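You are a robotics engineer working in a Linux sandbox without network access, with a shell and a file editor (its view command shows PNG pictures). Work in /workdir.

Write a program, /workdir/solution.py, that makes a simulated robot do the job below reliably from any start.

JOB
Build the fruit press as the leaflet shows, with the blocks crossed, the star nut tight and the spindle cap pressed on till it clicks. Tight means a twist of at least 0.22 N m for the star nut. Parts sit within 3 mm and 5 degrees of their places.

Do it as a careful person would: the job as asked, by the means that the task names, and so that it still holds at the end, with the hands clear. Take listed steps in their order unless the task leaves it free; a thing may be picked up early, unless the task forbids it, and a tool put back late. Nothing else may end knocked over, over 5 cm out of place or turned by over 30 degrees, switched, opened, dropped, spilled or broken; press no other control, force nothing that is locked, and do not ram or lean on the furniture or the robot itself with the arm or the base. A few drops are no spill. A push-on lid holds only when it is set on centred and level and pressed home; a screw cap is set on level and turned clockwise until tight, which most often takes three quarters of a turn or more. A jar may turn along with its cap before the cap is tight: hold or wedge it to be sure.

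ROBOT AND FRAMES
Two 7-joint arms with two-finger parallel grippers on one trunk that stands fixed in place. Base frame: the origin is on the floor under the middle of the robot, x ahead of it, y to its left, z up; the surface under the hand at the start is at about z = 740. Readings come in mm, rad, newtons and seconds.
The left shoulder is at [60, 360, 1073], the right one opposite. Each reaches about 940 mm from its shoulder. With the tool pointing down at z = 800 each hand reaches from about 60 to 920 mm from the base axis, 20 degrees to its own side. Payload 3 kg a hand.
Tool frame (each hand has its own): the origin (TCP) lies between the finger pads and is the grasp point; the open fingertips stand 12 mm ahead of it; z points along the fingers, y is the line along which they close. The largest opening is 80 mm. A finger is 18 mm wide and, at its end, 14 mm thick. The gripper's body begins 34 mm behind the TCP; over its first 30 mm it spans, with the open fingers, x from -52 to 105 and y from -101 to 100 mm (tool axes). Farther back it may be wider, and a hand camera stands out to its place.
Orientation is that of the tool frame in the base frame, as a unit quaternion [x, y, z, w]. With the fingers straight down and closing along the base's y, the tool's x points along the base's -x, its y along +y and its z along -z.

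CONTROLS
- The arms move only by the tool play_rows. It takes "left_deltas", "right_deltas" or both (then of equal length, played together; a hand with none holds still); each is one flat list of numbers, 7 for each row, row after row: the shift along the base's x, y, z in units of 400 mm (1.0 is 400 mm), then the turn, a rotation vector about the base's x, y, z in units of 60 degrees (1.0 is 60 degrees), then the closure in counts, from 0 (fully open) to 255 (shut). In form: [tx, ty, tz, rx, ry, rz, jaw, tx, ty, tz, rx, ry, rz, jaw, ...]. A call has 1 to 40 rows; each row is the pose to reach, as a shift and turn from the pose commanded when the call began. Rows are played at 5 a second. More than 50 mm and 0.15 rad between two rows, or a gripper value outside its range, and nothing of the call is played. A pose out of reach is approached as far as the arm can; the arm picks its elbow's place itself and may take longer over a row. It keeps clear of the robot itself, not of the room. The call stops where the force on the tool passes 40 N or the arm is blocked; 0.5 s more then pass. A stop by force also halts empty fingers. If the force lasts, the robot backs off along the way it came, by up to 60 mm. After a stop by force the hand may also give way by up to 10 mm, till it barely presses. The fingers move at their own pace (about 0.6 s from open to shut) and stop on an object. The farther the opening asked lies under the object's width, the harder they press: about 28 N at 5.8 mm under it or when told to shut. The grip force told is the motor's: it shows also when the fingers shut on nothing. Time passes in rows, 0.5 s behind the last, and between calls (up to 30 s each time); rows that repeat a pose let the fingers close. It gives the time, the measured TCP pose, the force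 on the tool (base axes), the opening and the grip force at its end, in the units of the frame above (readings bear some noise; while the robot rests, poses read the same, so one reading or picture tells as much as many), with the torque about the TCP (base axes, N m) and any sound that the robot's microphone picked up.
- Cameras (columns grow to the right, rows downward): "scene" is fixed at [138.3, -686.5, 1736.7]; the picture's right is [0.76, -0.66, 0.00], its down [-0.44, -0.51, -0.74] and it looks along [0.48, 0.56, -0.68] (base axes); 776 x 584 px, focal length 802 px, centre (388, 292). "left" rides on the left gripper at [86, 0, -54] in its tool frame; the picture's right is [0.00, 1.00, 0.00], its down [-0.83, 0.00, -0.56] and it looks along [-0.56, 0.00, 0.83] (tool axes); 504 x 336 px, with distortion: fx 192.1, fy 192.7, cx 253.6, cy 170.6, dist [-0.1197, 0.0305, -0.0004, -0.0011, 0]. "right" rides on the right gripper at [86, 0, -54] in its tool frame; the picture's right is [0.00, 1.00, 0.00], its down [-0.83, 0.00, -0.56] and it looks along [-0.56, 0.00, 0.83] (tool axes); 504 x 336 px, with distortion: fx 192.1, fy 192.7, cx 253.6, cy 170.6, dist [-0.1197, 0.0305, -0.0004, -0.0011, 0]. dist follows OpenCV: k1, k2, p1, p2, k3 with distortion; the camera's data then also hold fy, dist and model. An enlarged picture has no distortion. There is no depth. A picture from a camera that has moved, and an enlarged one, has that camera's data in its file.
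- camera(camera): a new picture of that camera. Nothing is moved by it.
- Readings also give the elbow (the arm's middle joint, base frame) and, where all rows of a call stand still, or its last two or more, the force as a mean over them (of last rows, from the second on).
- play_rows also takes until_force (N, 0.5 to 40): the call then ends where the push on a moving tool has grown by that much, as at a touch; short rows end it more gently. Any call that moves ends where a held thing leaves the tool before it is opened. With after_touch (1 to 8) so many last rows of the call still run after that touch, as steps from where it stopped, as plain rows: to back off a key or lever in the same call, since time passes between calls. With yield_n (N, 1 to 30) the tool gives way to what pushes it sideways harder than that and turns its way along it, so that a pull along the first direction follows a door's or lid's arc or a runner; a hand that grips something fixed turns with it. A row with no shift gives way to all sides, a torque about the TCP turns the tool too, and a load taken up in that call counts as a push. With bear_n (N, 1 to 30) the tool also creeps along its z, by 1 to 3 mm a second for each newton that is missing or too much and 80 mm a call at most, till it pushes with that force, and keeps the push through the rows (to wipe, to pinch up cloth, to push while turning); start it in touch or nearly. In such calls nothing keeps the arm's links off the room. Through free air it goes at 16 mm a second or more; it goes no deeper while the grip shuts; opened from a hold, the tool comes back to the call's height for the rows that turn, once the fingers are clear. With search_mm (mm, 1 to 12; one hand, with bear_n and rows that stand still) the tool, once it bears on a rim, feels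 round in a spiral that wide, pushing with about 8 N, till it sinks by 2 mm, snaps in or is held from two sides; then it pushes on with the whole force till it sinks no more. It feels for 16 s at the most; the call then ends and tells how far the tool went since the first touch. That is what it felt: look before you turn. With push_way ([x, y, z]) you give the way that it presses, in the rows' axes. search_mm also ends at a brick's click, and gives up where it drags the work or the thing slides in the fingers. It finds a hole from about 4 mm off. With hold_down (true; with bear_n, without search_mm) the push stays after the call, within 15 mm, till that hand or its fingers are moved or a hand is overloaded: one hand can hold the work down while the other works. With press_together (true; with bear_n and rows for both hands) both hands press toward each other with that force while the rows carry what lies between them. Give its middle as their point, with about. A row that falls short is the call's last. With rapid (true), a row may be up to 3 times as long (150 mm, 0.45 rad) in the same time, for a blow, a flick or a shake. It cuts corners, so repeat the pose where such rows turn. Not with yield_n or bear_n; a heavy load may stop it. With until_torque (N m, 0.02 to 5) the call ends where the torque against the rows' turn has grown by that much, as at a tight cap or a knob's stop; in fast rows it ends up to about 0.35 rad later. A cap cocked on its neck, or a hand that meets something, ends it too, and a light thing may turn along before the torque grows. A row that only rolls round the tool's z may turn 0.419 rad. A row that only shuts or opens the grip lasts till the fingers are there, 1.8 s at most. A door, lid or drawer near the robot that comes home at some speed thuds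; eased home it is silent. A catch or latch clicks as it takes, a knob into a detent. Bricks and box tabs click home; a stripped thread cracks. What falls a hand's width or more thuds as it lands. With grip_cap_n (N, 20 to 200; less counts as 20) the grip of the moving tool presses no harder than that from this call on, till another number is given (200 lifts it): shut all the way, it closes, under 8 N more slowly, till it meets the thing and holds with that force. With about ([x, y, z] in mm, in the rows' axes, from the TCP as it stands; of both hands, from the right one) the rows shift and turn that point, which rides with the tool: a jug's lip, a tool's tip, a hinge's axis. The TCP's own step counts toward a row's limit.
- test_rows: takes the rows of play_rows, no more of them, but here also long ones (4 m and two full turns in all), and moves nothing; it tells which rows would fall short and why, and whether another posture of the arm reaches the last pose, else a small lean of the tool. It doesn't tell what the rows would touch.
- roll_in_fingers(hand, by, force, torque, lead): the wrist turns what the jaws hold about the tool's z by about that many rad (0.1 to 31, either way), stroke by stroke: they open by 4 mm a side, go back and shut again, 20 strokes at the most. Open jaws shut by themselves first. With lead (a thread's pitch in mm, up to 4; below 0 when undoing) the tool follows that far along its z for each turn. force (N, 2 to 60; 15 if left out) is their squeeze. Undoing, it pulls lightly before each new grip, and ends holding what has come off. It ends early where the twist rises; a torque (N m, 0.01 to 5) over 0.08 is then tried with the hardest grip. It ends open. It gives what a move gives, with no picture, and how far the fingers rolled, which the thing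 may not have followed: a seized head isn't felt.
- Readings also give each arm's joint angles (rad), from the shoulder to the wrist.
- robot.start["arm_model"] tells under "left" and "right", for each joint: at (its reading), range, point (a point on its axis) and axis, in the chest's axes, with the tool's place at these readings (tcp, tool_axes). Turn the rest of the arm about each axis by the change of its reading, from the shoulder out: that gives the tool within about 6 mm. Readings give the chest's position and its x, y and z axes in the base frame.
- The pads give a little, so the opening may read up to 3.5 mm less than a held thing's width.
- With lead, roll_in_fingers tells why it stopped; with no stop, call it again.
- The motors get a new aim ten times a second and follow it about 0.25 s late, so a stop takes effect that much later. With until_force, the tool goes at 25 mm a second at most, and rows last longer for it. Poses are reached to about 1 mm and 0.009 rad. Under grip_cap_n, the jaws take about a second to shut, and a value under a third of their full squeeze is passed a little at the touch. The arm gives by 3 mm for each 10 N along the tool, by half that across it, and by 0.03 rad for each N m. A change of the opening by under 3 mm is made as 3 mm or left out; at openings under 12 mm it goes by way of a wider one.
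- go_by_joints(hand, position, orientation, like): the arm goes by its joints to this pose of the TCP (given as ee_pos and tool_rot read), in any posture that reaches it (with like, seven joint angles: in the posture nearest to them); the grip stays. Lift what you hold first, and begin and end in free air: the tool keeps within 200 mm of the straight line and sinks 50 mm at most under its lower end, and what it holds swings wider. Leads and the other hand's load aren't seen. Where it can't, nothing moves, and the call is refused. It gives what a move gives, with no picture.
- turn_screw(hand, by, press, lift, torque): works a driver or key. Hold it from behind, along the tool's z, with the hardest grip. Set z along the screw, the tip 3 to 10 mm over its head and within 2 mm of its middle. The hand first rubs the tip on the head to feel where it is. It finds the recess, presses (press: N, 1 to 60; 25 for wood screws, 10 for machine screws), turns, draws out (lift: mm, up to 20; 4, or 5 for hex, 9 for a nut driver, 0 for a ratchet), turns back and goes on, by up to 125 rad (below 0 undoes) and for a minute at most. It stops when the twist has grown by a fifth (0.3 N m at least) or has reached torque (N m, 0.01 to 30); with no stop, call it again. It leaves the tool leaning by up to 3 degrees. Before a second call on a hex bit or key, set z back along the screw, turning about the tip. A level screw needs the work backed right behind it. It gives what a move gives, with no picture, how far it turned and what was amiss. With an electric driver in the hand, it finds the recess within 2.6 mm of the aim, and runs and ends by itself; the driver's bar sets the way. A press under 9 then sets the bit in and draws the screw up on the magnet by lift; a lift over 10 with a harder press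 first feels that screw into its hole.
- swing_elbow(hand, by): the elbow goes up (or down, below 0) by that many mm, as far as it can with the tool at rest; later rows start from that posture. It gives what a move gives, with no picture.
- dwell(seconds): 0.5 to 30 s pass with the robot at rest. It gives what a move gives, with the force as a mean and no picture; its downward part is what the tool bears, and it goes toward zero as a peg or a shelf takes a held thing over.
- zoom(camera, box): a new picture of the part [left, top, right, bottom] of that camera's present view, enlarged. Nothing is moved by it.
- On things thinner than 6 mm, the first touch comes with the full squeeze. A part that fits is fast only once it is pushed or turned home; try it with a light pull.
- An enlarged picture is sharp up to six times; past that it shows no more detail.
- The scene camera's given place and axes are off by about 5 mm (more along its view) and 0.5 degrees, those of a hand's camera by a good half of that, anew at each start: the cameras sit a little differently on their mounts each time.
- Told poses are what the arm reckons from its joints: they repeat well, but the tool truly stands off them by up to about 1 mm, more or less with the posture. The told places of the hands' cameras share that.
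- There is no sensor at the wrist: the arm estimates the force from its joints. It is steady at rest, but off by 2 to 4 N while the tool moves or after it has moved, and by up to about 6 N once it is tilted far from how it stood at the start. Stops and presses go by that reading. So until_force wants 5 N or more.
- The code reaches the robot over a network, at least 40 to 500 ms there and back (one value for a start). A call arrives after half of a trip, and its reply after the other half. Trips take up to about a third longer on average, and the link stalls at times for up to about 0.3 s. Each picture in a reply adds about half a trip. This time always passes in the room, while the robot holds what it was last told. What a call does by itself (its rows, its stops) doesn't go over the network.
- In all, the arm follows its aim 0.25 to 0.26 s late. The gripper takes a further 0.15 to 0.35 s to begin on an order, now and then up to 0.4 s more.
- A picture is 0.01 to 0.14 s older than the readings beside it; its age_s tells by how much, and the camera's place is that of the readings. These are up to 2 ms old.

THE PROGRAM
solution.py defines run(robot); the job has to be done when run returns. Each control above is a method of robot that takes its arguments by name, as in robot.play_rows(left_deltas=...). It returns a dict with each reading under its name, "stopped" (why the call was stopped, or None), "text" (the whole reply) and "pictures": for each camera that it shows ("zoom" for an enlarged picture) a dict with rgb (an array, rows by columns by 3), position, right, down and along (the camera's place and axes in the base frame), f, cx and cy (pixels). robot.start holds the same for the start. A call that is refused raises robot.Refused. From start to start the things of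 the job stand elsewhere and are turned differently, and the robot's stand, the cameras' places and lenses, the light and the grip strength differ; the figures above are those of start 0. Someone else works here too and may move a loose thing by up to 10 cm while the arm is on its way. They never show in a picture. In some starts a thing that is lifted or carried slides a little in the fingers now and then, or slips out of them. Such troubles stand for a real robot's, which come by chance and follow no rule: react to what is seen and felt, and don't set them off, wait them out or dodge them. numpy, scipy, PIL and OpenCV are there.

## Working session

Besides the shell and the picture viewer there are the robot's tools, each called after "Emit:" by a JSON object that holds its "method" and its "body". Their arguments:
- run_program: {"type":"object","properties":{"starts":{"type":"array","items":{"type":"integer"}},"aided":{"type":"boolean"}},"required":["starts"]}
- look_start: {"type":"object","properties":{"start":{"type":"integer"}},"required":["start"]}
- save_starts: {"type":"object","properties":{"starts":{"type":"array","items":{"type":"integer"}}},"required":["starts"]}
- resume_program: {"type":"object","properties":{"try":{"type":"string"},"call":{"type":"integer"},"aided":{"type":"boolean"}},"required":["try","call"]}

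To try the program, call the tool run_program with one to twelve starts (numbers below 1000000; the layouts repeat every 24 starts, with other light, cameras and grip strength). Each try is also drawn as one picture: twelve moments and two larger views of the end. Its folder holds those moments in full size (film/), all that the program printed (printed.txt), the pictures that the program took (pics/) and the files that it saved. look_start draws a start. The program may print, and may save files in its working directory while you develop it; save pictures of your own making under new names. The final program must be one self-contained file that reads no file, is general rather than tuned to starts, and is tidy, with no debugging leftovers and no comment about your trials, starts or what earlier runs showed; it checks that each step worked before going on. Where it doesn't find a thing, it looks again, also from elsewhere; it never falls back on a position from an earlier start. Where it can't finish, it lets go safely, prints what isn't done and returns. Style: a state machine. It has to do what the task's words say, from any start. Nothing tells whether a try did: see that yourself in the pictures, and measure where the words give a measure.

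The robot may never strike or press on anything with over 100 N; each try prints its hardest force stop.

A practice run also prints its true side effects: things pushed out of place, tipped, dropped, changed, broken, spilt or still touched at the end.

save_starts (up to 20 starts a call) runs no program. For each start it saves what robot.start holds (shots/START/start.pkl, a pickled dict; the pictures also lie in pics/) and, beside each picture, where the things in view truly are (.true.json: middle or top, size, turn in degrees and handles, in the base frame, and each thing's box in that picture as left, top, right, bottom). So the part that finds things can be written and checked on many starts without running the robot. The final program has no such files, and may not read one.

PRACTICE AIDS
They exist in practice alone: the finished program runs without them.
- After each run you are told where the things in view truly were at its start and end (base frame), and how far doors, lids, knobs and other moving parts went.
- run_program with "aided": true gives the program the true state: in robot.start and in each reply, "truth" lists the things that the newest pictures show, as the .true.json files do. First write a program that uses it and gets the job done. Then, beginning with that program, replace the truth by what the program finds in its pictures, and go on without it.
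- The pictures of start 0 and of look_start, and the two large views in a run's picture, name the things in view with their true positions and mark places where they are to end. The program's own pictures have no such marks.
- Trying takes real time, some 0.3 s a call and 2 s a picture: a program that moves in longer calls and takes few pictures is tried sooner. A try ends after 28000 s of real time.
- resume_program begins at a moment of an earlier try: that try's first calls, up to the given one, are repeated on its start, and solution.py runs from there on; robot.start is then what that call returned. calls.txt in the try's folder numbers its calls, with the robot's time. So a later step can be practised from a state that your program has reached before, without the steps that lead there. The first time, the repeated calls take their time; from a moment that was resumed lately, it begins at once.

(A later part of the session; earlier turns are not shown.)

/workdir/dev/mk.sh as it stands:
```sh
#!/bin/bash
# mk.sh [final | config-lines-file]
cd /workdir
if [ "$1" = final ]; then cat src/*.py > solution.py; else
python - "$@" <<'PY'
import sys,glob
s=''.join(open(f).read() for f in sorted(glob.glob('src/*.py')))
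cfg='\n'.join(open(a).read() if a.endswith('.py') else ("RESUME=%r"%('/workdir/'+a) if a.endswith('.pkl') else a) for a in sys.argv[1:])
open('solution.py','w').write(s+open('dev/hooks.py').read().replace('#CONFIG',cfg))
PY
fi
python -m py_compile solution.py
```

```bash
cd /workdir; cat src/g_plan.py src/h_builder.py
```

```text
# ---------------------------------------------------------------------------------------------
# Planning

HOVER = 60.0


@dataclass
class Hold:
    """A way to have a hand on a thing at some place."""
    cost: float
    arm: Arm
    grip: Grip
    pose: np.ndarray        # the twin of the thing's pose that the grip refers to


@dataclass
class Job:
    """One thing to be carried to one place."""
    thing: Thing
    arm: Arm
    grip: Grip
    grasp: np.ndarray       # the TCP in the thing's axes
    target: np.ndarray      # the thing's pose at the end; in the frame's axes if it is built in
    step: Step = None
    cost: float = 0.0

    @classmethod
    def joining(cls, thing, take, leave, step=None, axes=np.eye(4)):
        turn = inv(thing.pose) @ take.pose
        return cls(thing, take.arm, take.grip, turn @ take.grip.tool, inv(axes) @ leave.pose @ inv(turn), step,
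                   take.cost + leave.cost + take.grip.cost)


def cheapest(options):
    return min((option for option in options if option and option.cost < np.inf),
               key=lambda option: option.cost, default=None)


def hold_at(arm, grip, twins, relief, low=0.0, high=HOVER):
    """The easiest of the twins for this grip, with the hand between these two lifts."""
    best = None
    for twin in twins:
        tool = twin @ grip.tool
        cost = max(arm.strain(shift(z=lift) @ tool) for lift in (low, high)) + 0.02 * abs(arm.posture(tool)[1] + PI / 2)
        if cost < (best.cost if best else np.inf):
            best = cheapest([best, Hold(cost + relief.crowding(apply(twin, grip.skin) + (0, 0, low)), arm, grip, twin)])
    return best


class Planner:
    """Chooses hands, grips and places."""

    def __init__(self, bench, arms):
        self.bench, self.arms = bench, arms

    def holds(self, kind, where, relief, grips, low=0.0, high=HOVER):
        twins = kind.twins(where)
        found = (hold_at(arm, grip, twins, relief, low, high) for arm in self.arms for grip in grips)
        return sorted(filter(None, found), key=lambda hold: hold.cost + hold.grip.cost)

    def takes(self, thing):
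        return self.holds(thing.kind, thing.pose, self.bench.relief(without=thing), thing.kind.grips)

    def seatings(self, step, frame, relief):
        grips = [grip for grip in step.kind.grips if grip.builds]
        return self.holds(step.kind, frame @ step.seat, relief, grips, step.slide, step.entry - step.seat[2, 3] + 20)

    def next_job(self):
        """Builds in a part of the first open step, or else sets one where that can be done."""
        bench = self.bench
        steps = [step for step in STEPS if step not in bench.built]
        relief = bench.relief()
        seatings = {step: self.seatings(step, bench.frame.pose, relief) for step in steps if step.number == steps[0].number}
        takes = {thing: self.takes(thing) for thing in bench.loose if thing.kind is steps[0].kind}
        job = cheapest(Job.joining(thing, take, leave, step, bench.frame.pose)
                       for step in seatings for leave in seatings[step] for thing in takes for take in takes[thing]
                       if take.arm is leave.arm and take.grip is leave.grip)
        if job is None or job.cost > 4.5:
            aside = cheapest(self.set_aside(thing, takes[thing], sum(seatings.values(), [])) for thing in takes)
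            job = aside if aside and (job is None or aside.cost + 3 < job.cost) else job
        if job is None:
            raise Trouble(f"no hand can bring a {steps[0].kind.name} to its place")
        return job

    def bare_spots(self, thing, away_from):
        """Places on the work surface with room for the thing."""
        bench, relief = self.bench, self.bench.relief()
        radius = np.ptp(thing.kind.skin[:, :2], axis=0).max() / 2
        spots = COARSE.points(TABLE + 2)[::10, ::10][bench.room[::10, ::10] > radius + 8]
        known = np.array([place_of(other.pose) for other in bench.things()])
        spots = spots[(spots[:, 0] > bench.front + radius) & (spots[:, 0] < known[:, 0].mean())
                      & (spots[:, 1] > known[:, 1].min() - 20) & (spots[:, 1] < known[:, 1].max())]
        spots[:, 2] = np.maximum(relief.height(spots), spots[:, 2])
        around = at_height(np.vstack([circle(share * radius, 12) for share in (0.4, 1.0)]), 1.0)
        return [spot for spot in spots if spot[2] <= BOARD and relief.overlap(spot + around, 12) < 0
                and norm((spot - away_from)[:2]) > 170]

    def set_aside(self, thing, takes, seatings, frame=None):
        """A job that leaves the thing where a grip of the seatings can take it."""
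        frame = self.bench.frame.pose if frame is None else frame
        kind, jobs = thing.kind, []
        relief = Relief([*self.bench.things(without=thing), Thing(FRAME_KIND, frame)])
        later = list({(hold.arm, hold.grip): hold for hold in seatings[::-1]}.values())[-3:]
        for spot in self.bare_spots(thing, place_of(frame)):
            for yaw in np.arange(0, kind.period or 0.1, rad(30)):
                twins = kind.twins(upright(spot, yaw))[::1 if kind.period else 2]
                again = cheapest(hold_at(hold.arm, hold.grip, twins, relief) for hold in later)
                for take in takes[:3] if again else ():
                    leave = hold_at(take.arm, take.grip, twins, relief)
                    if leave:
                        jobs.append(Job.joining(thing, take, leave))
                        jobs[-1].cost += (again.cost + norm(spot - place_of(thing.pose)) / 1000
                                          + 20 / self.bench.room[COARSE.cells(spot)])
        return cheapest(jobs)

    def frame_place(self):
        """Where the frame should stand for both arms to reach all of it."""
        bench, best = self.bench, (np.inf, self.bench.frame.pose)
        here, board = bench.frame.pose, Relief([bench.rack])
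        carriers = {kind: min(self.arms, key=lambda arm: sum(norm(place_of(thing.pose) - arm.shoulder)
                                                             for thing in bench.loose if thing.kind is kind))
                    for kind in (HALF_PLATE, STAVE, BLOCK)}
        for dx, dy, _, _, _, turn in lattice(-np.arange(0, 221, 20), span(36, 12), rz=span(rad(60), rad(12))):
            where = shift(dx, dy) @ here @ upright((0, 0, 0), turn)
            feet = apply(where, at_height(FEET, 0))
            under_pan = norm((feet - place_of(here))[:, :2], axis=1) < PAN_RADIUS + 5
            room = np.where(under_pan, 30, bench.room[COARSE.cells(feet)])
            if room.min() < 16 or feet[:, 0].min() < bench.front + 10 or board.height(feet, 12).max() > TABLE:
                continue
            stretches = [min(arm.posture(twin @ step.kind.grips[0].tool)[0] for twin in step.kind.twins(where @ step.seat))
                         for step in STEPS if (arm := carriers.get(step.kind))]
            cost = max(max(stretches), MAX_STRETCH - 35) + np.hypot(dx, dy) / 25 + 6 * abs(turn) - min(room.min(), 30) / 4
            best = min(best, (cost, where), key=lambda option: option[0])
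        return best[1]

    def arranging_job(self, goal):
        """Clears the frame's new place of small parts, then carries the frame there; None once it is there."""
        bench, frame = self.bench, self.bench.frame
        distance, angle = apart(frame.pose, goal)
        if distance < 15 and angle < rad(8):
            return None
        for thing in bench.loose:
            if thing.kind in (WASHER, NUT, CAP) and norm((place_of(thing.pose) - place_of(goal))[:2]) < 150:
                step = next(step for step in STEPS if step.kind is thing.kind)
                job = self.set_aside(thing, self.takes(thing), self.seatings(step, goal, Relief([])), goal)
                if job:
                    return job
        relief, jobs = bench.relief(without=frame), []
        for arm in self.arms:
            for grip in FRAME_KIND.grips:
                for twin in FRAME_KIND.twins(frame.pose):
                    holds = [hold_at(arm, grip, [end], relief) for end in (twin, goal @ inv(frame.pose) @ twin)]
                    if all(holds):
                        jobs.append(Job.joining(frame, *holds))
                        jobs[-1].cost += 0.0 if arm.calibrated else 0.5
        return cheapest(jobs)


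# ---------------------------------------------------------------------------------------------
# The state machine

class State(Enum):
    SURVEY = auto()
    CHOOSE = auto()
    CALIBRATE = auto()
    PICK = auto()
    SET_DOWN = auto()
    INSERT = auto()
    TIGHTEN = auto()
    PRESS = auto()
    VERIFY = auto()
    RECOVER = auto()
    INSPECT = auto()
    LEAVE = auto()
    DONE = auto()


LOOKOUTS = [[("left", 660, 400), ("left", 660, 130), ("right", 660, -130), ("right", 660, -380)],
            [("left", 790, 400), ("left", 790, 130)],
            [("left", 570, 400), ("left", 570, 130)],
            [("right", 790, -130), ("right", 790, -380), ("right", 570, -130), ("right", 570, -380)]]
CALIBRATION_POSES = [(-170, 34), (-185, 8), (-115, 18), (-55, 0), (0, -18), (55, 0)]    # turn and lean, degrees
FRAME_OUTLINE = np.vstack([at_height(circle(68, 12), RING_TOP), (0, 0, SPINDLE_TOP)])


class Builder:
    def __init__(self, robot):
        self.robot = robot
        self.arms = {side: Arm(robot, side) for side in ("left", "right")}
        self.bench = Bench()
        self.planner = Planner(self.bench, list(self.arms.values()))
        self.frame_goal = None
        self.arranged = False
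        self.job = None
        self.held = None            # pose of the job's thing in the tool, while the jaws hold it
        self.state = State.SURVEY

    def run(self):
        while self.state is not State.DONE:
            try:
                self.state = getattr(self, self.state.name.lower())()
            except (Trouble, self.robot.Refused) as trouble:
                print(f"{self.state.name.lower()}: {trouble}")
                self.state = State.RECOVER

    # Moving about

    def travel(self, arm, goal):
        """Up, across and down to the goal, clear of all that is known."""
        load = self.job.thing if self.held is not None and arm is self.job.arm else None
        relief, start = self.bench.relief(without=load), arm.tool
        skin = hand_skin(arm.opening) if load is None else np.vstack([hand_skin(arm.width), apply(self.held, load.kind.skin)])
        level = 0.0
        for step in (start, *arm.between(start, goal, pace=15.0)):
            points = apply(step, skin)
            level = max(level, step[2, 3] + max(relief.overlap(points, 12), TABLE + 30 - points[:, 2].min()) + 15)
        rise, fall = (shift(z=level - end[2, 3]) @ end if end[2, 3] < level else None for end in (start, goal))
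        arm.go(*(corner for corner in (rise, goal if fall is None else fall) if corner is not None))
        arm.raise_elbow()
        if fall is not None:
            arm.go(goal)

    def take_turn(self, arm):
        """Gets the other arm out of the way."""
        for other in self.arms.values():
            if other is not arm and apart(other.tool, other.rest)[0] > 30:
                self.travel(other, other.rest)

    # Looking

    def sight(self, view, thing, reach, rise, screens=()):
        """Brings the pose of a standing thing up to date."""
        kind, bench = thing.kind, self.bench
        hidden_by = [(other.kind.shape, other.pose) for other in bench.things()
                     if other is not thing and not self.holds(other) and apart(other.pose, thing.pose)[0] < 220]
        twist = min(0.2, reach / 50) if kind.period else 0.0
        sighting = view.locate(kind.shape, thing.pose, reach, rise, twist, [*hidden_by, *screens], 4 if reach > 5 else 1)
        if sighting.score < 0.75 * kind.least:
            raise Trouble(f"the {kind.name} is not where it was")
        thing.pose = sighting.pose

    def holds(self, thing):
        return self.held is not None and thing is self.job.thing

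    def look_at(self, arm, thing, reach, rise):
        outline = FRAME_OUTLINE if thing.kind is FRAME_KIND else thing.kind.shape.bounds
        points = apply(thing.pose, outline)
        view = arm.look(np.vstack([points + reach + 3, points - reach - 3]), least=45.0)
        self.sight(view, thing, reach, rise)
        return view

    def sight_held(self, view):
        """Brings the pose of the thing in the jaws up to date, if it has slid."""
        kind, guess = self.job.thing.kind, view.tool @ self.held
        screens = [(part.kind.shape, part.pose) for part in self.bench.press()]
        kept = view.fit(kind.shape, guess, view.tool, (0.7, 0.5, 0.7, 0.005, 0.01, 0.005), screens)
        guess = view.sweep(kind.shape, guess, view.tool, lattice(x=span(7, 0.7), z=span(7, 0.7), ry=span(0.24, 0.03)), screens, 1.5)[0]
        slid = view.fit(kind.shape, guess, view.tool, (1.5, 0.7, 1.5, 0.01, 0.03, 0.01), screens)
        if max(kept.score, slid.score) < 0.35:
            raise Trouble(f"the {kind.name} doesn't show in the jaws")
        if slid.score > kept.score + 0.15:
            self.held = inv(view.tool) @ slid.pose

    def align(self, lift, reach):
        """Looks at the frame and the held part together; gives the tool pose that has the part so far over its seat."""
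        job, frame = self.job, self.bench.frame
        shape, where = job.thing.kind.shape, job.arm.tool @ self.held
        view = job.arm.look(np.vstack([apply(frame.pose, FRAME_OUTLINE), apply(where, shape.bounds)]))
        self.sight_held(view)
        self.sight(view, frame, reach, 2, [(shape, view.tool @ self.held)])
        return shift(z=lift) @ frame.pose @ job.target @ inv(self.held)

    # States

    def survey(self):
        bench, views = self.bench, []
        for lookouts in LOOKOUTS:
            for side, x, y in lookouts:
                arm = self.arms[side]
                self.take_turn(arm)
                arm.opening = FULL_OPENING
                self.travel(arm, arm.vantage(np.array([x, y, TABLE]), PI, rad(34), 400))
                views.append(arm.look(apply(arm.tool @ CAMERA_IN_TOOL, [(-300, -270, 400), (300, 170, 400)])))
                bench.note_room(views[-1])
            if bench.frame is None:
                bench.find_frame(views)
            if bench.rack is None:
                bench.find_rack(views)
            if bench.frame and bench.rack:
                bench.find_parts(views)
                views = []
                if not any(bench.lacking(step.kind) for step in STEPS):
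                    return State.CHOOSE
        raise Trouble("not all parts are in sight")

    def choose(self):
        if len(self.bench.built) == len(STEPS):
            return State.INSPECT
        self.job = None
        if not self.arranged:
            if self.frame_goal is None:
                self.frame_goal = self.planner.frame_place()
            self.job = self.planner.arranging_job(self.frame_goal)
            self.arranged = self.job is None
        self.job = self.job or self.planner.next_job()
        self.take_turn(self.job.arm)
        return State.PICK if self.job.arm.calibrated else State.CALIBRATE

    def calibrate(self):
        """Finds how the camera sits on its mount, from pictures of the frame taken all round."""
        arm, frame, views = self.job.arm, self.bench.frame, []
        for turn, lean in CALIBRATION_POSES:
            middle = apply(frame.pose, (0, 0, RING_TOP))
            self.travel(arm, arm.vantage(middle, arm.bearing(middle) + arm.sense * rad(turn), rad(lean), 215, aside=35))
            views.append((self.look_at(arm, frame, 18, 10), frame.pose))
        marks = np.vstack([at_height(circle(60, 4), RING_TOP), (0, 0, SPINDLE_TOP)])
        for _ in range(2):
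            fits = [view.fit(FRAME, where, shift(*apply(where, (0, 0, RING_TOP))), (5, 5, 5, 0.03, 0.03, 0.03)).pose
                    for view, where in views]
            seen = [apply(inv(view.camera) @ where, marks) for (view, _), where in zip(views, fits)]

            def misses(amounts):
                mount, where = pose(amounts[:3], amounts[3:6]), frame.pose @ upright(amounts[6:9], amounts[9])
                return np.ravel([apply(view.told @ mount, points) - apply(where, marks) for (view, _), points in zip(views, seen)])

            amounts = least_squares(misses, np.zeros(10), loss="soft_l1", x_scale=[1, 1, 1, 0.01, 0.01, 0.01, 1, 1, 1, 0.01]).x
            error = np.sqrt(np.mean(misses(amounts) ** 2))
            if error > 1.5:
                raise Trouble("the pictures of the frame don't agree")
            arm.mount, frame.pose = pose(amounts[:3], amounts[3:6]), frame.pose @ upright(amounts[6:9], amounts[9])
            views = [(View(view.picture, arm.mount, view.width), frame.pose) for view, _ in views]
        arm.calibrated = True
        return State.CHOOSE

    def pick(self):
        job = self.job
        arm, thing, grip = job.arm, job.thing, job.grip
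        arm.opening = min(grip.width + grip.slack, FULL_OPENING)
        self.travel(arm, shift(z=HOVER) @ thing.pose @ job.grasp)
        self.look_at(arm, thing, 15, 0 if thing.kind is STAVE else 10)
        clear = thing.kind.skin[:, 2].max() + 5 - apply(job.grasp, hand_skin(arm.opening))[:, 2].min()
        arm.go(shift(z=min(clear, HOVER)) @ thing.pose @ job.grasp, pace=20.0)
        self.look_at(arm, thing, 4, 0 if thing.kind is STAVE else 2)
        goal = thing.pose @ job.grasp
        arm.settle(shift(z=arm.tool[2, 3] - goal[2, 3]) @ goal, within=0.8)
        if arm.move(goal, pace=4.0, until_force=8) and apart(arm.tool, goal)[0] > 2.5:
            raise Trouble(f"the fingers met something over the {thing.kind.name}")
        self.look_at(arm, thing, 3, 0 if thing.kind is STAVE else 1)
        arm.settle(thing.pose @ job.grasp, within=0.6)
        arm.set_opening(0)
        if not grip.width - 4.5 < arm.width < grip.width + 2:
            raise Trouble(f"the jaws missed the {thing.kind.name}")
        self.held = inv(arm.tool) @ thing.pose
        self.held[1, 3] = inv(job.grasp)[1, 3]
        arm.go(shift(z=26) @ arm.tool, pace=8.0)
        return State.INSERT if job.step else State.SET_DOWN

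    def set_down(self):
        job = self.job
        arm, thing = job.arm, job.thing
        self.travel(arm, shift(z=22) @ job.target @ inv(self.held))
        if thing.kind is not FRAME_KIND:
            self.sight_held(arm.look(apply(arm.tool @ self.held, thing.kind.shape.bounds)))
            arm.go(shift(z=14) @ job.target @ inv(self.held), pace=10.0)
        if not arm.move(shift(z=-16) @ job.target @ inv(self.held), pace=2.0, until_force=20 if thing.kind is FRAME_KIND else 6):
            raise Trouble(f"nothing bears the {thing.kind.name} there")
        landed = arm.tool @ self.held
        thing.pose = upright(place_of(landed), yaw_of(landed))
        self.let_go()
        arm.go(shift(z=45) @ arm.tool, pace=15.0)
        self.look_at(arm, thing, 6, 4)
        return State.CHOOSE

    def let_go(self):
        self.job.arm.set_opening(self.job.grip.width + self.job.grip.slack)
        self.held = None

    def insert(self):
        job = self.job
        arm, step = job.arm, job.step
        entry = step.entry - step.seat[2, 3]
        self.travel(arm, shift(z=entry + 22) @ self.bench.frame.pose @ job.target @ inv(self.held))
        goal = self.align(entry + 3, 8)
        arm.go(goal, pace=10.0)
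        goal = self.align(entry + 3, 2)
        arm.settle(goal, within=0.6)
        if step.kind is NUT:
            return State.TIGHTEN
        if step.kind is CAP:
            return State.PRESS
        seat = shift(z=-entry - 3) @ goal
        if not arm.move(shift(z=-8) @ goal, pace=1.0, until_force=9):
            arm.move(shift(z=step.slide or -2.5) @ seat, pace=4.0, until_force=9)
        if arm.tool[2, 3] - seat[2, 3] > step.slide + 6:
            raise Trouble(f"the {step.kind.name} doesn't go in")
        self.let_go()
        return State.VERIFY

    def verify(self):
        job, bench = self.job, self.bench
        arm, step = job.arm, job.step
        arm.go(shift(z=45) @ arm.tool, pace=15.0)
        bench.loose.remove(job.thing)
        bench.built[step] = job.target
        view = self.look_at(arm, bench.frame, 3, 2)
        others = [(part.kind.shape, part.pose) for part in bench.press()[:-1]]
        view.locate(step.kind.shape, bench.frame.pose @ job.target, 3, 6, 0.1 if step.kind.period else 0, others)
        return State.CHOOSE

    def tighten(self):
        return State.DONE

    def press(self):
        return State.DONE

    def recover(self):
        return State.DONE

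    def inspect(self):
        return State.DONE


def run(robot):
    Builder(robot).run()
```

```bash
cd /workdir; cat dev/hooks.py dev/ed.py dev/lib.py dev/show.py dev/c1.py dev/p1.py; ls dev
```

```text
# ======== development harness ========
import pickle, sys, types, os, io, time
np.set_printoptions(suppress=True, linewidth=200, precision=2)
def P(T): return '(%.1f %.1f %.1f|%.1f %.1f %.1f)' % (*place_of(T), *np.degrees(rotvec_of(T)))
_G = globals()
def _table():
    t = {}
    for n, v in _G.items():
        if isinstance(v, type) and v.__module__ == __name__ or isinstance(v, Shape): t['g:' + n] = v
        if isinstance(v, Kind):
            t['k:' + n] = v; t['s:' + n] = v.shape
            for i, g in enumerate(v.grips): t['p:%s:%d' % (n, i)] = g
    for i, s in enumerate(STEPS): t['t:%d' % i] = s
    for s in State: t['e:' + s.name] = s
    return t
class Spy:
    def __init__(self, robot): self._r = robot; self.n = 0; self.start = robot.start; self.Refused = robot.Refused; self.t = 0
    def __getattr__(self, name):
        f = getattr(self._r, name)
        def call(**k):
            self.n += 1
            r = f(**k)
            if 't' in r: self.t = r['t']
            if name == 'play_rows':
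                s = 'left' if 'left_deltas' in k else 'right'
                o = {a: b for a, b in k.items() if 'deltas' not in a}
                snd = r.get('sound') or r.get('sounds') or ''
                LOG('  #%d t%.0f %s rows %d %s -> %s F%s T%s w%.1f g%.0f E%s %s %s' % (self.n, self.t, s[0], len(k[s + '_deltas']) // 7, o or '', r[s + '_ee_pos'], r[s + '_contact_force'], r[s + '_ft_torque'], r[s + '_grip_width'], r[s + '_grip_force'], np.round(r[s + '_elbow']).astype(int), (r['stopped'] or '')[:70].replace('stopped in ', '').replace('the force on the tool changed by as much as was asked', 'touch'), snd))
                x = [k + ': ' + str(v) for k, v in r.items() if not k.startswith(('left', 'right', 'chest', 'stopped', 'text', 'pictures')) and k != 't']; x and LOG('    EXTRA', x)
            elif name == 'zoom': r['pictures']['zoom']['n'] = self.n
            else: LOG('  #%d' % self.n, name, k, r[k.get('hand', 'left') + '_elbow'], r['stopped'] or '', [k + ': ' + str(v) for k, v in r.items() if not k.startswith(('left', 'right', 'chest', 'stopped', 'text', 'pictures'))])
            return r
        return call
KEYS = set()
_log = open('log.txt', 'w', buffering=1)
def LOG(*a): _log.write(' '.join(map(str, a)) + '\n')
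_print = print
def print(*a): _print(*a); LOG('!!', *a)
def dump(b, path):
    t = {id(v): k for k, v in _table().items()}; t[id(b.robot)] = 'robot'
    for a in b.arms.values(): t[id(a.lens)] = 'lens:' + a.side
    class Pk(pickle.Pickler):
        def persistent_id(self, o): return t.get(id(o))
    room = b.bench.room; b.bench.room = room.astype(np.float16)
    with open(path, 'wb') as f: Pk(f).dump(b)
    b.bench.room = room
def load(robot, path):
    t = _table(); t['robot'] = robot
    for s, l in pickle.load(open(os.path.dirname(path) + '/lens.pkl', 'rb')).items(): t['lens:' + s] = l
    class Up(pickle.Unpickler):
        def persistent_load(self, k): return t[k]
    b = Up(open(path, 'rb')).load(); b.bench.room = b.bench.room.astype(float)
    return b
def name_of(shape): return next((v.name for v in _G.values() if isinstance(v, Kind) and v.shape is shape), 'x').split()[0]
_fit = View.fit
QUIET = [False]; HELD = []
_sh = Builder.sight_held
def sight_held(self, view, *a, **k):
    HELD.append(view.tool @ self.held); h = self.held
    pickle.dump((self.job.thing.kind.name, self.held, self.bench.frame.pose, [(STEPS.index(s), p) for s, p in self.bench.built.items()]), open('ov/%04d.held' % view.picture['n'], 'wb'))
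    try: return _sh(self, view, *a, **k)
    finally:
        HELD.clear()
        if self.held is not h: LOG('!! SLID', P(inv(h) @ self.held))
Builder.sight_held = sight_held
def fit(self, shape, start, axes, spread, screens=(), **k):
    r = _fit(self, shape, start, axes, spread, screens, **k)
    n = self.picture.get('n')
    if not QUIET[0] and n:
        LOG('    fit #%d %s %.2f %s' % (n, name_of(shape), r.score, P(r.pose)), *(['d', (place_of(r.pose) - place_of(HELD[0] if HELD else start)).round(1), np.degrees(rotvec_of(inv(HELD[0] if HELD else start) @ r.pose)).round(1)] if HELD else []))
        if not hasattr(self, 'ov'): self.ov = cv2.resize(np.ascontiguousarray(self.picture['rgb'][..., ::-1]), None, fx=2, fy=2, interpolation=cv2.INTER_CUBIC)
        for p in self.pixels(apply(r.pose, self.edges_of(shape, r.pose, screens)[0])):
            cv2.circle(self.ov, tuple(np.round((2 * p + .5) * 16).astype(int)), 14, (0, 255, 0) if shape is FRAME else (255, 0, 255), -1, cv2.LINE_AA, 4)
        cv2.imwrite('ov/%04d.jpg' % n, self.ov)
    return r
View.fit = fit
def quiet(cls, name):
    f = getattr(cls, name)
    def g(*a, **k):
        q = QUIET[0]; QUIET[0] = True
        try: return f(*a, **k)
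        finally: QUIET[0] = q
    setattr(cls, name, g)
for _n in ('find_frame', 'find_rack', 'find_parts'): quiet(Bench, _n)
_look = Arm.look
def look(self, *a, **k):
    v = _look(self, *a, **k)
    pickle.dump((v.picture, self.mount, self.width), open('ov/%04d.pkl' % v.picture['n'], 'wb'))
    return v
Arm.look = look
def traced(name):
    f = getattr(Builder, name)
    def g(self):
        dump(self, 'st/%04d_%s.pkl' % (self.robot.n, name))
        j = self.job
        LOG('== %s #%d t%.0f cpu%.0f' % (name.upper(), self.robot.n, self.robot.t, time.process_time()), *((j.thing.kind.name, j.arm.side, 'grip', j.thing.kind.grips.index(j.grip), P(j.thing.pose), '->', P(j.target), 'cost %.1f' % j.cost) if j and name == 'pick' else ()))
        if STOP(self): return State.DONE
        r = f(self)
        if name == 'calibrate': LOG('   mount', P(self.job.arm.mount), 'frame', P(self.bench.frame.pose))
        if name == 'survey': LOG('   found', [(x.kind.name, np.round(place_of(x.pose)).astype(int).tolist()) for x in self.bench.things() if x.kind is not STAVE])
        return r
    setattr(Builder, name, g)
RESUME = None
STOP = lambda b: False
#CONFIG
for _s in State:
    if hasattr(Builder, _s.name.lower()): traced(_s.name.lower())
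def run(robot):
    spy = Spy(robot); os.makedirs('ov', exist_ok=True); os.makedirs('st', exist_ok=True)
    if RESUME:
        b = load(spy, RESUME); spy.n = int(os.path.basename(RESUME)[:4])
    else: b = Builder(spy)
    pickle.dump({s: a.lens for s, a in b.arms.items()}, open('st/lens.pkl', 'wb'))
    b.run()
    _print('built', len(b.bench.built), 'calls', spy.n, 't', spy.t)
def ed(f,*pairs):
    import glob
    p=glob.glob('/workdir/src/'+f+'_*.py')[0];s=open(p).read()
    for a,b in zip(pairs[::2],pairs[1::2]):
        assert s.count(a)==1,(s.count(a),a)
        s=s.replace(a,b)
    open(p,'w').write(s)
def method(f,name,text):
    """replace a def (any indent) by text"""
    import glob,re
    p=glob.glob('/workdir/src/'+f+'_*.py')[0];L=open(p).read().split('\n')
    i=[k for k,l in enumerate(L) if re.match(r'\s*def '+name+r'\(',l)];assert len(i)==1,(name,i);i=i[0]
    ind=len(L[i])-len(L[i].lstrip());j=i+1
    while j<len(L) and (not L[j].strip() or len(L[j])-len(L[j].lstrip())>ind): j+=1
    while not L[j-1].strip(): j-=1
    L[i:j]=text.strip('\n').split('\n') if text.strip() else []
    open(p,'w').write('\n'.join(L))
import pickle,sys,time,glob,os
for _f in sorted(glob.glob('/workdir/src/*.py')): exec(compile(open(_f).read(),_f,'exec'))
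np.set_printoptions(suppress=True,linewidth=200,precision=2)
def P(T): return '(%.1f %.1f %.1f y%.1f)'%(*place_of(T),np.degrees(yaw_of(T)))
def V(run,n): return View(*pickle.load(open(glob.glob(f'/workdir/runs/{run}*/ov/{n:04d}.pkl')[0],'rb')))
def overlay(v,items,sc=2):
    im=cv2.resize(np.ascontiguousarray(v.picture['rgb'][...,::-1]),(504*sc,336*sc),interpolation=cv2.INTER_CUBIC);f=np.array([504*sc/v.image.shape[1],336*sc/v.image.shape[0]])
    for sh,T,scr in items:
        for p in v.pixels(apply(T,v.edges_of(sh,T,scr)[0])): cv2.circle(im,tuple(np.round(((p+.5)*f-.5)*16).astype(int)),14,(255,0,255),-1,cv2.LINE_AA,4)
    return im
def tile(ims,cols):
    ims=list(ims)
    while len(ims)%cols: ims.append(ims[0]*0)
    cv2.imwrite('/workdir/dev/m.png',np.vstack([np.hstack(ims[i:i+cols]) for i in range(0,len(ims),cols)]))
def dims(make,p0,obs,round_=False):
    """fit sizes with the height fixed; obs: (view,pose,screens)"""
    p=np.array(p0,float);poses=[o[1] for o in obs]
    for it in range(4):
        sh=make(*p);J=[];R=[];W=[];n=len(p)
        for i,(v,_,scr) in enumerate(obs):
            T=poses[i]=v.fit(sh,poses[i],shift(*place_of(poses[i])),(3,3,1e-3,1e-5,1e-5,1e-5 if round_ else .05),scr,(4,3,2)).pose
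            eye=apply(inv(T),place_of(v.camera));pts,tan=sh.edges(eye);ok=~sh.hides(pts,eye)&v.sees(apply(T,pts),scr)
            px=v.pixels(apply(T,pts[ok]));ways=v.ways(pts[ok],tan[ok],T);ac=turned(ways,PI/2);off,st=v.nearest_edges(px,ways,3)
            j=np.zeros((len(px),n+2*len(obs)))
            for k in range(n):
                q=make(*(p+1e-3*np.eye(n)[k])).edges(eye)[0]
                if len(q)==len(pts): j[:,k]=((v.pixels(apply(T,q[ok]))-px)*ac).sum(1)/1e-3
            for k in range(2): j[:,n+2*i+k]=((v.pixels(apply(T,pts[ok])+1e-3*np.eye(3)[k])-px)*ac).sum(1)/1e-3
            J.append(j);R.append(off);W.append(np.minimum(st/15,1)/(1+(off/1.2)**2))
        J,R,W=np.vstack(J),np.hstack(R),np.hstack(W)
        p+=np.linalg.solve(J.T@(J*W[:,None])+2*np.eye(J.shape[1]),J.T@(W*R))[:n]
    return p
# show.py run cols scale n1 n2 ...   (overlay if there is one; prefix r for raw)
import sys,pickle,cv2,numpy as np,os,glob
run=glob.glob('/workdir/runs/'+sys.argv[1]+'*')[0];cols=int(sys.argv[2]);sc=float(sys.argv[3]);ims=[]
for a in sys.argv[4:]:
    n=int(a.lstrip('r'));f=f'{run}/ov/{n:04d}'
    im=cv2.imread(f+'.jpg') if a[0]!='r' and os.path.exists(f+'.jpg') else pickle.load(open(f+'.pkl','rb'))[0]['rgb'][...,::-1]
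    im=cv2.resize(np.ascontiguousarray(im),(int(504*sc),int(336*sc)),interpolation=cv2.INTER_CUBIC if sc*504>im.shape[1] else cv2.INTER_AREA)
    cv2.putText(im,str(n),(3,14),0,.5,(0,255,255),1);ims.append(im)
while len(ims)%cols: ims.append(ims[0]*0)
cv2.imwrite('/workdir/dev/m.png',np.vstack([np.hstack(ims[i:i+cols]) for i in range(0,len(ims),cols)]))
def exp(self):
    job=self.job;arm=job.arm;b=self.bench
    self.held=self.held@shift(z=750-job.thing.pose[2,3])
    def tip(): return arm.look(apply(arm.tool@self.held,at_height(rectangle(-16,16,-6,6),0)))
    def base(l): return shift(z=l)@b.frame.pose@job.target@inv(self.held)
    self.travel(arm,base(54+25));tip()
    self.look_at(arm,b.frame,4)
    arm.settle(base(57));tip()
    for d in [(0,0),(0,1),(0,-1),(0,2),(0,-2),(0,3),(0,-3),(1,0),(-1,0),(2,0),(-2,0),(3,0),(-3,0)]:
        g=base(57)@self.held@shift(*d)@inv(self.held)
        arm.go(g,pace=5.);arm.settle(g)
        a=inv(b.frame.pose@job.target)@arm.tool@self.held
        s=arm.move(shift(z=-9)@g,pace=1.,until_force=6)
        e=inv(b.frame.pose@job.target)@arm.tool@self.held
        _print(d,place_of(a).round(1),place_of(e).round(1),bool(s),arm.force)
        if d==(0,0): tip()
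        arm.go(shift(z=57-e[2,3])@arm.tool,pace=5.)
    self.look_at(arm,b.frame,4);tip()
    return State.DONE
Builder.insert=exp
exec(open('/workdir/dev/lib.py').read())
class Rb: pass
rb=Rb();rb.start=pickle.load(open(glob.glob('/workdir/shots/*/start.pkl')[0],'rb'))
K={k.name:k for k in (FRAME_KIND,RACK_KIND,DRAIN,HALF_PLATE,STAVE,BLOCK,WASHER,NUT,CAP)}
for s in map(int,sys.argv[1:]):
    d=pickle.load(open(f'/workdir/dev/bench{s}.pkl','rb'))
    b=Bench();b.room=d[-1];T=[Thing(K[n],p) for n,p in d[:-1]];b.frame,b.rack,b.loose=T[0],T[1],T[2:]
    if b.lacking(NUT): b.loose.append(Thing(NUT,upright((543,400,742),.75)))
    arms=[Arm(rb,'left'),Arm(rb,'right')];pl=Planner(b,arms);t=time.time()
    goal=pl.frame_place();print('START',s,P(b.frame.pose),P(goal),'%.1fs'%(time.time()-t))
    while len(b.built)<len(STEPS):
        t=time.time()
        try: j=pl.arranging_job(goal) or pl.next_job()
        except Trouble as e: print(e);break
        g=j.thing.kind.grips.index(j.grip)
        if j.thing.kind is not STAVE or j.cost>2: print('  ',j.thing.kind.name,j.arm.side,g,P(j.thing.pose),'->','seat' if j.step else P(j.target),'cost %.1f %.1fs'%(j.cost,time.time()-t))
        if j.step: b.loose.remove(j.thing);b.built[j.step]=j.target
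        else: j.thing.pose=j.target
base.py
bench0.pkl
bench1.pkl
bench3.pkl
bench9.pkl
c1.py
det.pkl
e1.py
e2.py
e3.py
e4.py
ed.py
g1.pkl
g1.py
g2.pkl
g2.py
g3.py
g4.pkl
g4.py
g5.py
g6.py
gfit.py
hooks.py
leaf.png
lib.py
m.png
m2.png
mk.sh
mont.py
p1.py
show.py
stitch.py
t.py
tools.py
v1.py
v2.py
v3.py
v4.py
v5.py
x1.py
x2.py
x3.py
```

View /workdir/start0/pics/000_scene.png

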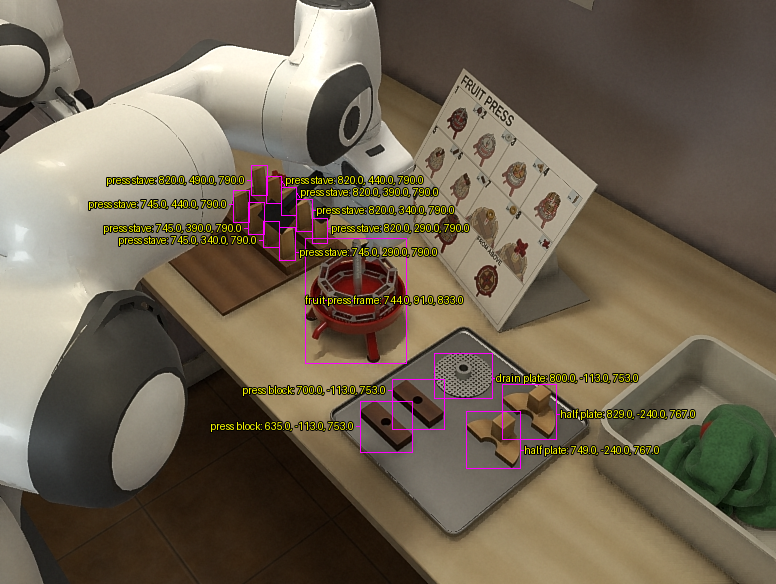

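```bash
cd /workdir; dev/mk.sh; ls runs/016_start5 | head; tail -30 runs/016_start5/log.txt
```

```text
calls.txt
film
film.png
log.txt
ov
pics
printed.txt
solution.py
st
    fit #303 stave 0.90 (706.5 -25.3 857.0|-0.0 0.2 -83.2) d [0.1 0.4 0.6] [0.  0.1 0. ]
    fit #303 stave 0.91 (706.7 -26.7 855.9|-1.2 -1.0 -83.0) d [ 0.2 -1.  -0.5] [-0.1 -1.4  0.1]
    fit #303 frame 0.97 (650.3 -32.4 740.2|-0.0 0.0 -101.0)
  #304 t521 l rows 9 {'until_force': 9} -> [706.0, -22.5, 925.9] F[-0.5, -0.8, -0.6] T[0.15, 0.09, 0.18] w7.5 g26  
  #305 t524 l rows 14 {'until_force': 9} -> [706.9, -22.2, 877.6] F[0.7, -1.7, -0.8] T[-0.05, -0.06, -0.08] w7.5 g26 row 14 (left hand): the force on the tool changed by as muc 
  #306 t526 l rows 3  -> [706.9, -22.2, 877.6] F[0.9, -1.4, -1.4] T[-0.01, -0.06, -0.08] w16.7 g0  
== VERIFY #306 t526 cpu63
  #307 t528 l rows 5  -> [706.8, -22.0, 922.0] F[0.9, 0.6, -0.9] T[-0.17, 0.11, 0.01] w16.7 g0  
    fit #308 frame 0.96 (650.3 -32.4 740.3|-0.0 0.0 -101.0)
    fit #308 stave 0.96 (707.0 -26.3 804.6|-0.0 0.0 -83.6)
== CHOOSE #308 t528 cpu63
  #309 t533 l rows 23  -> [462.6, 404.2, 1044.5] F[1.0, -0.1, 0.3] T[0.08, -0.09, 0.17] w16.7 g0  
  #310 t535 l rows 4  -> [429.6, 460.5, 1059.6] F[1.5, -0.4, 0.4] T[0.15, 0.15, 0.0] w16.7 g0  
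== PICK #310 t535 cpu63 block right grip 0 (706.6 -262.1 742.0|-0.0 -0.0 92.4) -> (0.0 -0.0 109.5|-0.0 -0.0 -90.0) cost 1.1
  #311 t538 r rows 12  -> [705.3, -251.0, 822.1] F[-3.6, 0.0, -0.9] T[-0.17, -0.42, -0.06] w37.4 g0  
    fit #312 block 0.98 (705.9 -263.9 746.4|-0.0 0.0 92.4)
  #313 t540 r rows 3  -> [705.6, -253.9, 784.3] F[-1.5, 0.1, 0.1] T[-0.02, -0.08, 0.0] w37.4 g0  
    fit #314 block 0.99 (706.1 -263.7 745.8|-0.0 0.0 92.5)
  #315 t541 r rows 2  -> [704.8, -253.6, 784.7] F[-1.4, 0.6, -0.2] T[-0.09, -0.06, 0.0] w37.4 g0  
  #316 t543 r rows 6 {'until_force': 8} -> [707.2, -252.2, 768.8] F[-1.5, 0.2, -0.4] T[-0.25, -0.11, -0.25] w37.4 g0  
    EXTRA ['the right forearm leant on something, up to 20 N: ']
    fit #317 block 0.99 (705.8 -263.7 745.7|-0.0 0.0 92.4)
  #318 t544 r rows 2  -> [705.8, -252.9, 768.0] F[-0.8, 0.5, 1.2] T[-0.14, -0.04, -0.23] w37.4 g0  
    EXTRA ['the right forearm leant on something, up to 29 N: ']
  #319 t545 r rows 2  -> [705.4, -253.1, 767.5] F[-0.7, 0.4, 0.5] T[-0.18, -0.03, -0.16] w37.4 g0  
    EXTRA ['the right forearm leant on something, up to 38 N: ', 'hardest press of base, trunk or arm so far: 38 N']
  #320 t546 r rows 2  -> [707.0, -252.8, 767.3] F[-1.4, 0.9, 0.0] T[-0.26, -0.17, -0.17] w37.4 g0 row 2 (right hand): the arm was blocked (forearm on somethi 
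    EXTRA ['the right forearm leant on something, up to 41 N: ', 'hardest press of base, trunk or arm so far: 41 N', 'stops so far: 1']
!! pick: the right arm stopped on its way: stopped in row 2 (right hand): the arm was blocked (forearm on something outside); the commanded pose is now the measured one
== RECOVER #320 t546 cpu65
```

Emit:
{"method": "run_program", "body": {"starts": [0,5]}}

```text
start 0: the program ran to its end; ended at 45 s after 14 calls; force stops 0; side effects: none; picture: runs/017_start0/film.png
truly, at the start (base frame, mm): fruit press frame middle [744.0, 91.0, 833.0], turned -83.0 degrees; press stave middle [820.0, 490.0, 790.0], turned 0.0 degrees; press stave middle [820.0, 440.0, 790.0], turned 0.0 degrees; press stave middle [820.0, 390.0, 790.0], turned 0.0 degrees; press stave middle [820.0, 340.0, 790.0], turned 0.0 degrees; press stave middle [820.0, 290.0, 790.0], turned 0.0 degrees; press stave middle [745.0, 490.0, 790.0], turned 0.0 degrees; press stave middle [745.0, 440.0, 790.0], turned 0.0 degrees; press stave middle [745.0, 390.0, 790.0], turned 0.0 degrees; press stave middle [745.0, 340.0, 790.0], turned 0.0 degrees; press stave middle [745.0, 290.0, 790.0], turned 0.0 degrees; drain plate middle [800.0, -113.0, 753.0], turned -90.0 degrees; half plate middle [829.0, -240.0, 767.0], turned -90.0 degrees; press block middle [700.0, -113.0, 753.0], turned -90.0 degrees; half plate middle [749.0, -240.0, 767.0], turned -90.0 degrees; press block middle [635.0, -113.0, 753.0], turned -90.0 degrees
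truly, at the end (base frame, mm): fruit press frame middle [812.0, 84.0, 833.0], turned -90.0 degrees; press stave middle [820.0, 490.0, 790.0], turned 0.0 degrees; press stave middle [820.0, 440.0, 790.0], turned 0.0 degrees; press stave middle [820.0, 390.0, 790.0], turned 0.0 degrees; press stave middle [820.0, 340.0, 790.0], turned 0.0 degrees; press stave middle [820.0, 290.0, 790.0], turned 0.0 degrees; press stave middle [745.0, 490.0, 790.0], turned 0.0 degrees; press stave middle [745.0, 440.0, 790.0], turned 0.0 degrees; press stave middle [745.0, 390.0, 790.0], turned 0.0 degrees; press stave middle [745.0, 340.0, 790.0], turned 0.0 degrees; press stave middle [745.0, 290.0, 790.0], turned 0.0 degrees; drain plate middle [800.0, -113.0, 753.0], turned -90.0 degrees; half plate middle [829.0, -240.0, 767.0], turned -90.0 degrees; press block middle [700.0, -113.0, 753.0], turned -90.0 degrees; half plate middle [749.0, -240.0, 767.0], turned -90.0 degrees; press block middle [635.0, -113.0, 753.0], turned -90.0 degrees
calibrate: the frame is not where it was
built 0 calls 14 t 44.3

start 5: the program ran to its end; ended at 755 s after 411 calls; force stops 0; side effects: press nut is still touched; picture: runs/017_start5/film.png
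truly, at the start (base frame, mm): fruit press frame middle [745.0, -32.0, 833.0], turned -94.0 degrees; press stave middle [820.0, 340.0, 790.0], turned 0.0 degrees; press stave middle [820.0, 290.0, 790.0], turned 0.0 degrees; press stave middle [820.0, 240.0, 790.0], turned 0.0 degrees; press stave middle [820.0, 190.0, 790.0], turned 0.0 degrees; press stave middle [820.0, 140.0, 790.0], turned 0.0 degrees; press stave middle [745.0, 340.0, 790.0], turned 0.0 degrees; press stave middle [745.0, 290.0, 790.0], turned 0.0 degrees; press stave middle [745.0, 240.0, 790.0], turned 0.0 degrees; press stave middle [745.0, 190.0, 790.0], turned 0.0 degrees; press stave middle [745.0, 140.0, 790.0], turned 0.0 degrees; drain plate middle [805.0, -261.0, 753.0], turned -88.0 degrees; half plate middle [840.0, -387.0, 767.0], turned -88.0 degrees; press block middle [705.0, -265.0, 753.0], turned -88.0 degrees; half plate middle [760.0, -390.0, 767.0], turned -88.0 degrees; press block middle [640.0, -268.0, 753.0], turned -88.0 degrees
truly, at the end (base frame, mm): fruit press frame middle [644.0, -28.0, 833.0], turned -101.0 degrees; press stave middle [691.0, 9.0, 840.0], turned -47.0 degrees; press stave middle [595.0, -36.0, 840.0], turned 97.0 degrees; press stave middle [699.0, -56.0, 840.0], turned -119.0 degrees; press stave middle [639.0, -83.0, 840.0], turned -11.0 degrees; press stave middle [602.0, -2.0, 840.0], turned 61.0 degrees; press stave middle [706.0, -22.0, 840.0], turned -83.0 degrees; press stave middle [609.0, -67.0, 840.0], turned -47.0 degrees; press stave middle [661.0, 26.0, 840.0], turned -11.0 degrees; press stave middle [626.0, 21.0, 840.0], turned 25.0 degrees; press stave middle [674.0, -80.0, 840.0], turned 25.0 degrees; drain plate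 middle [651.0, -28.0, 809.0], turned -69.0 degrees; half plate middle [674.0, -34.0, 827.0], turned -101.0 degrees; press block middle [650.0, -29.0, 859.0], turned -11.0 degrees; half plate middle [628.0, -24.0, 827.0], turned 79.0 degrees; press block middle [651.0, -28.0, 877.0], turned -101.0 degrees
built 16 calls 411 t 755.0
```

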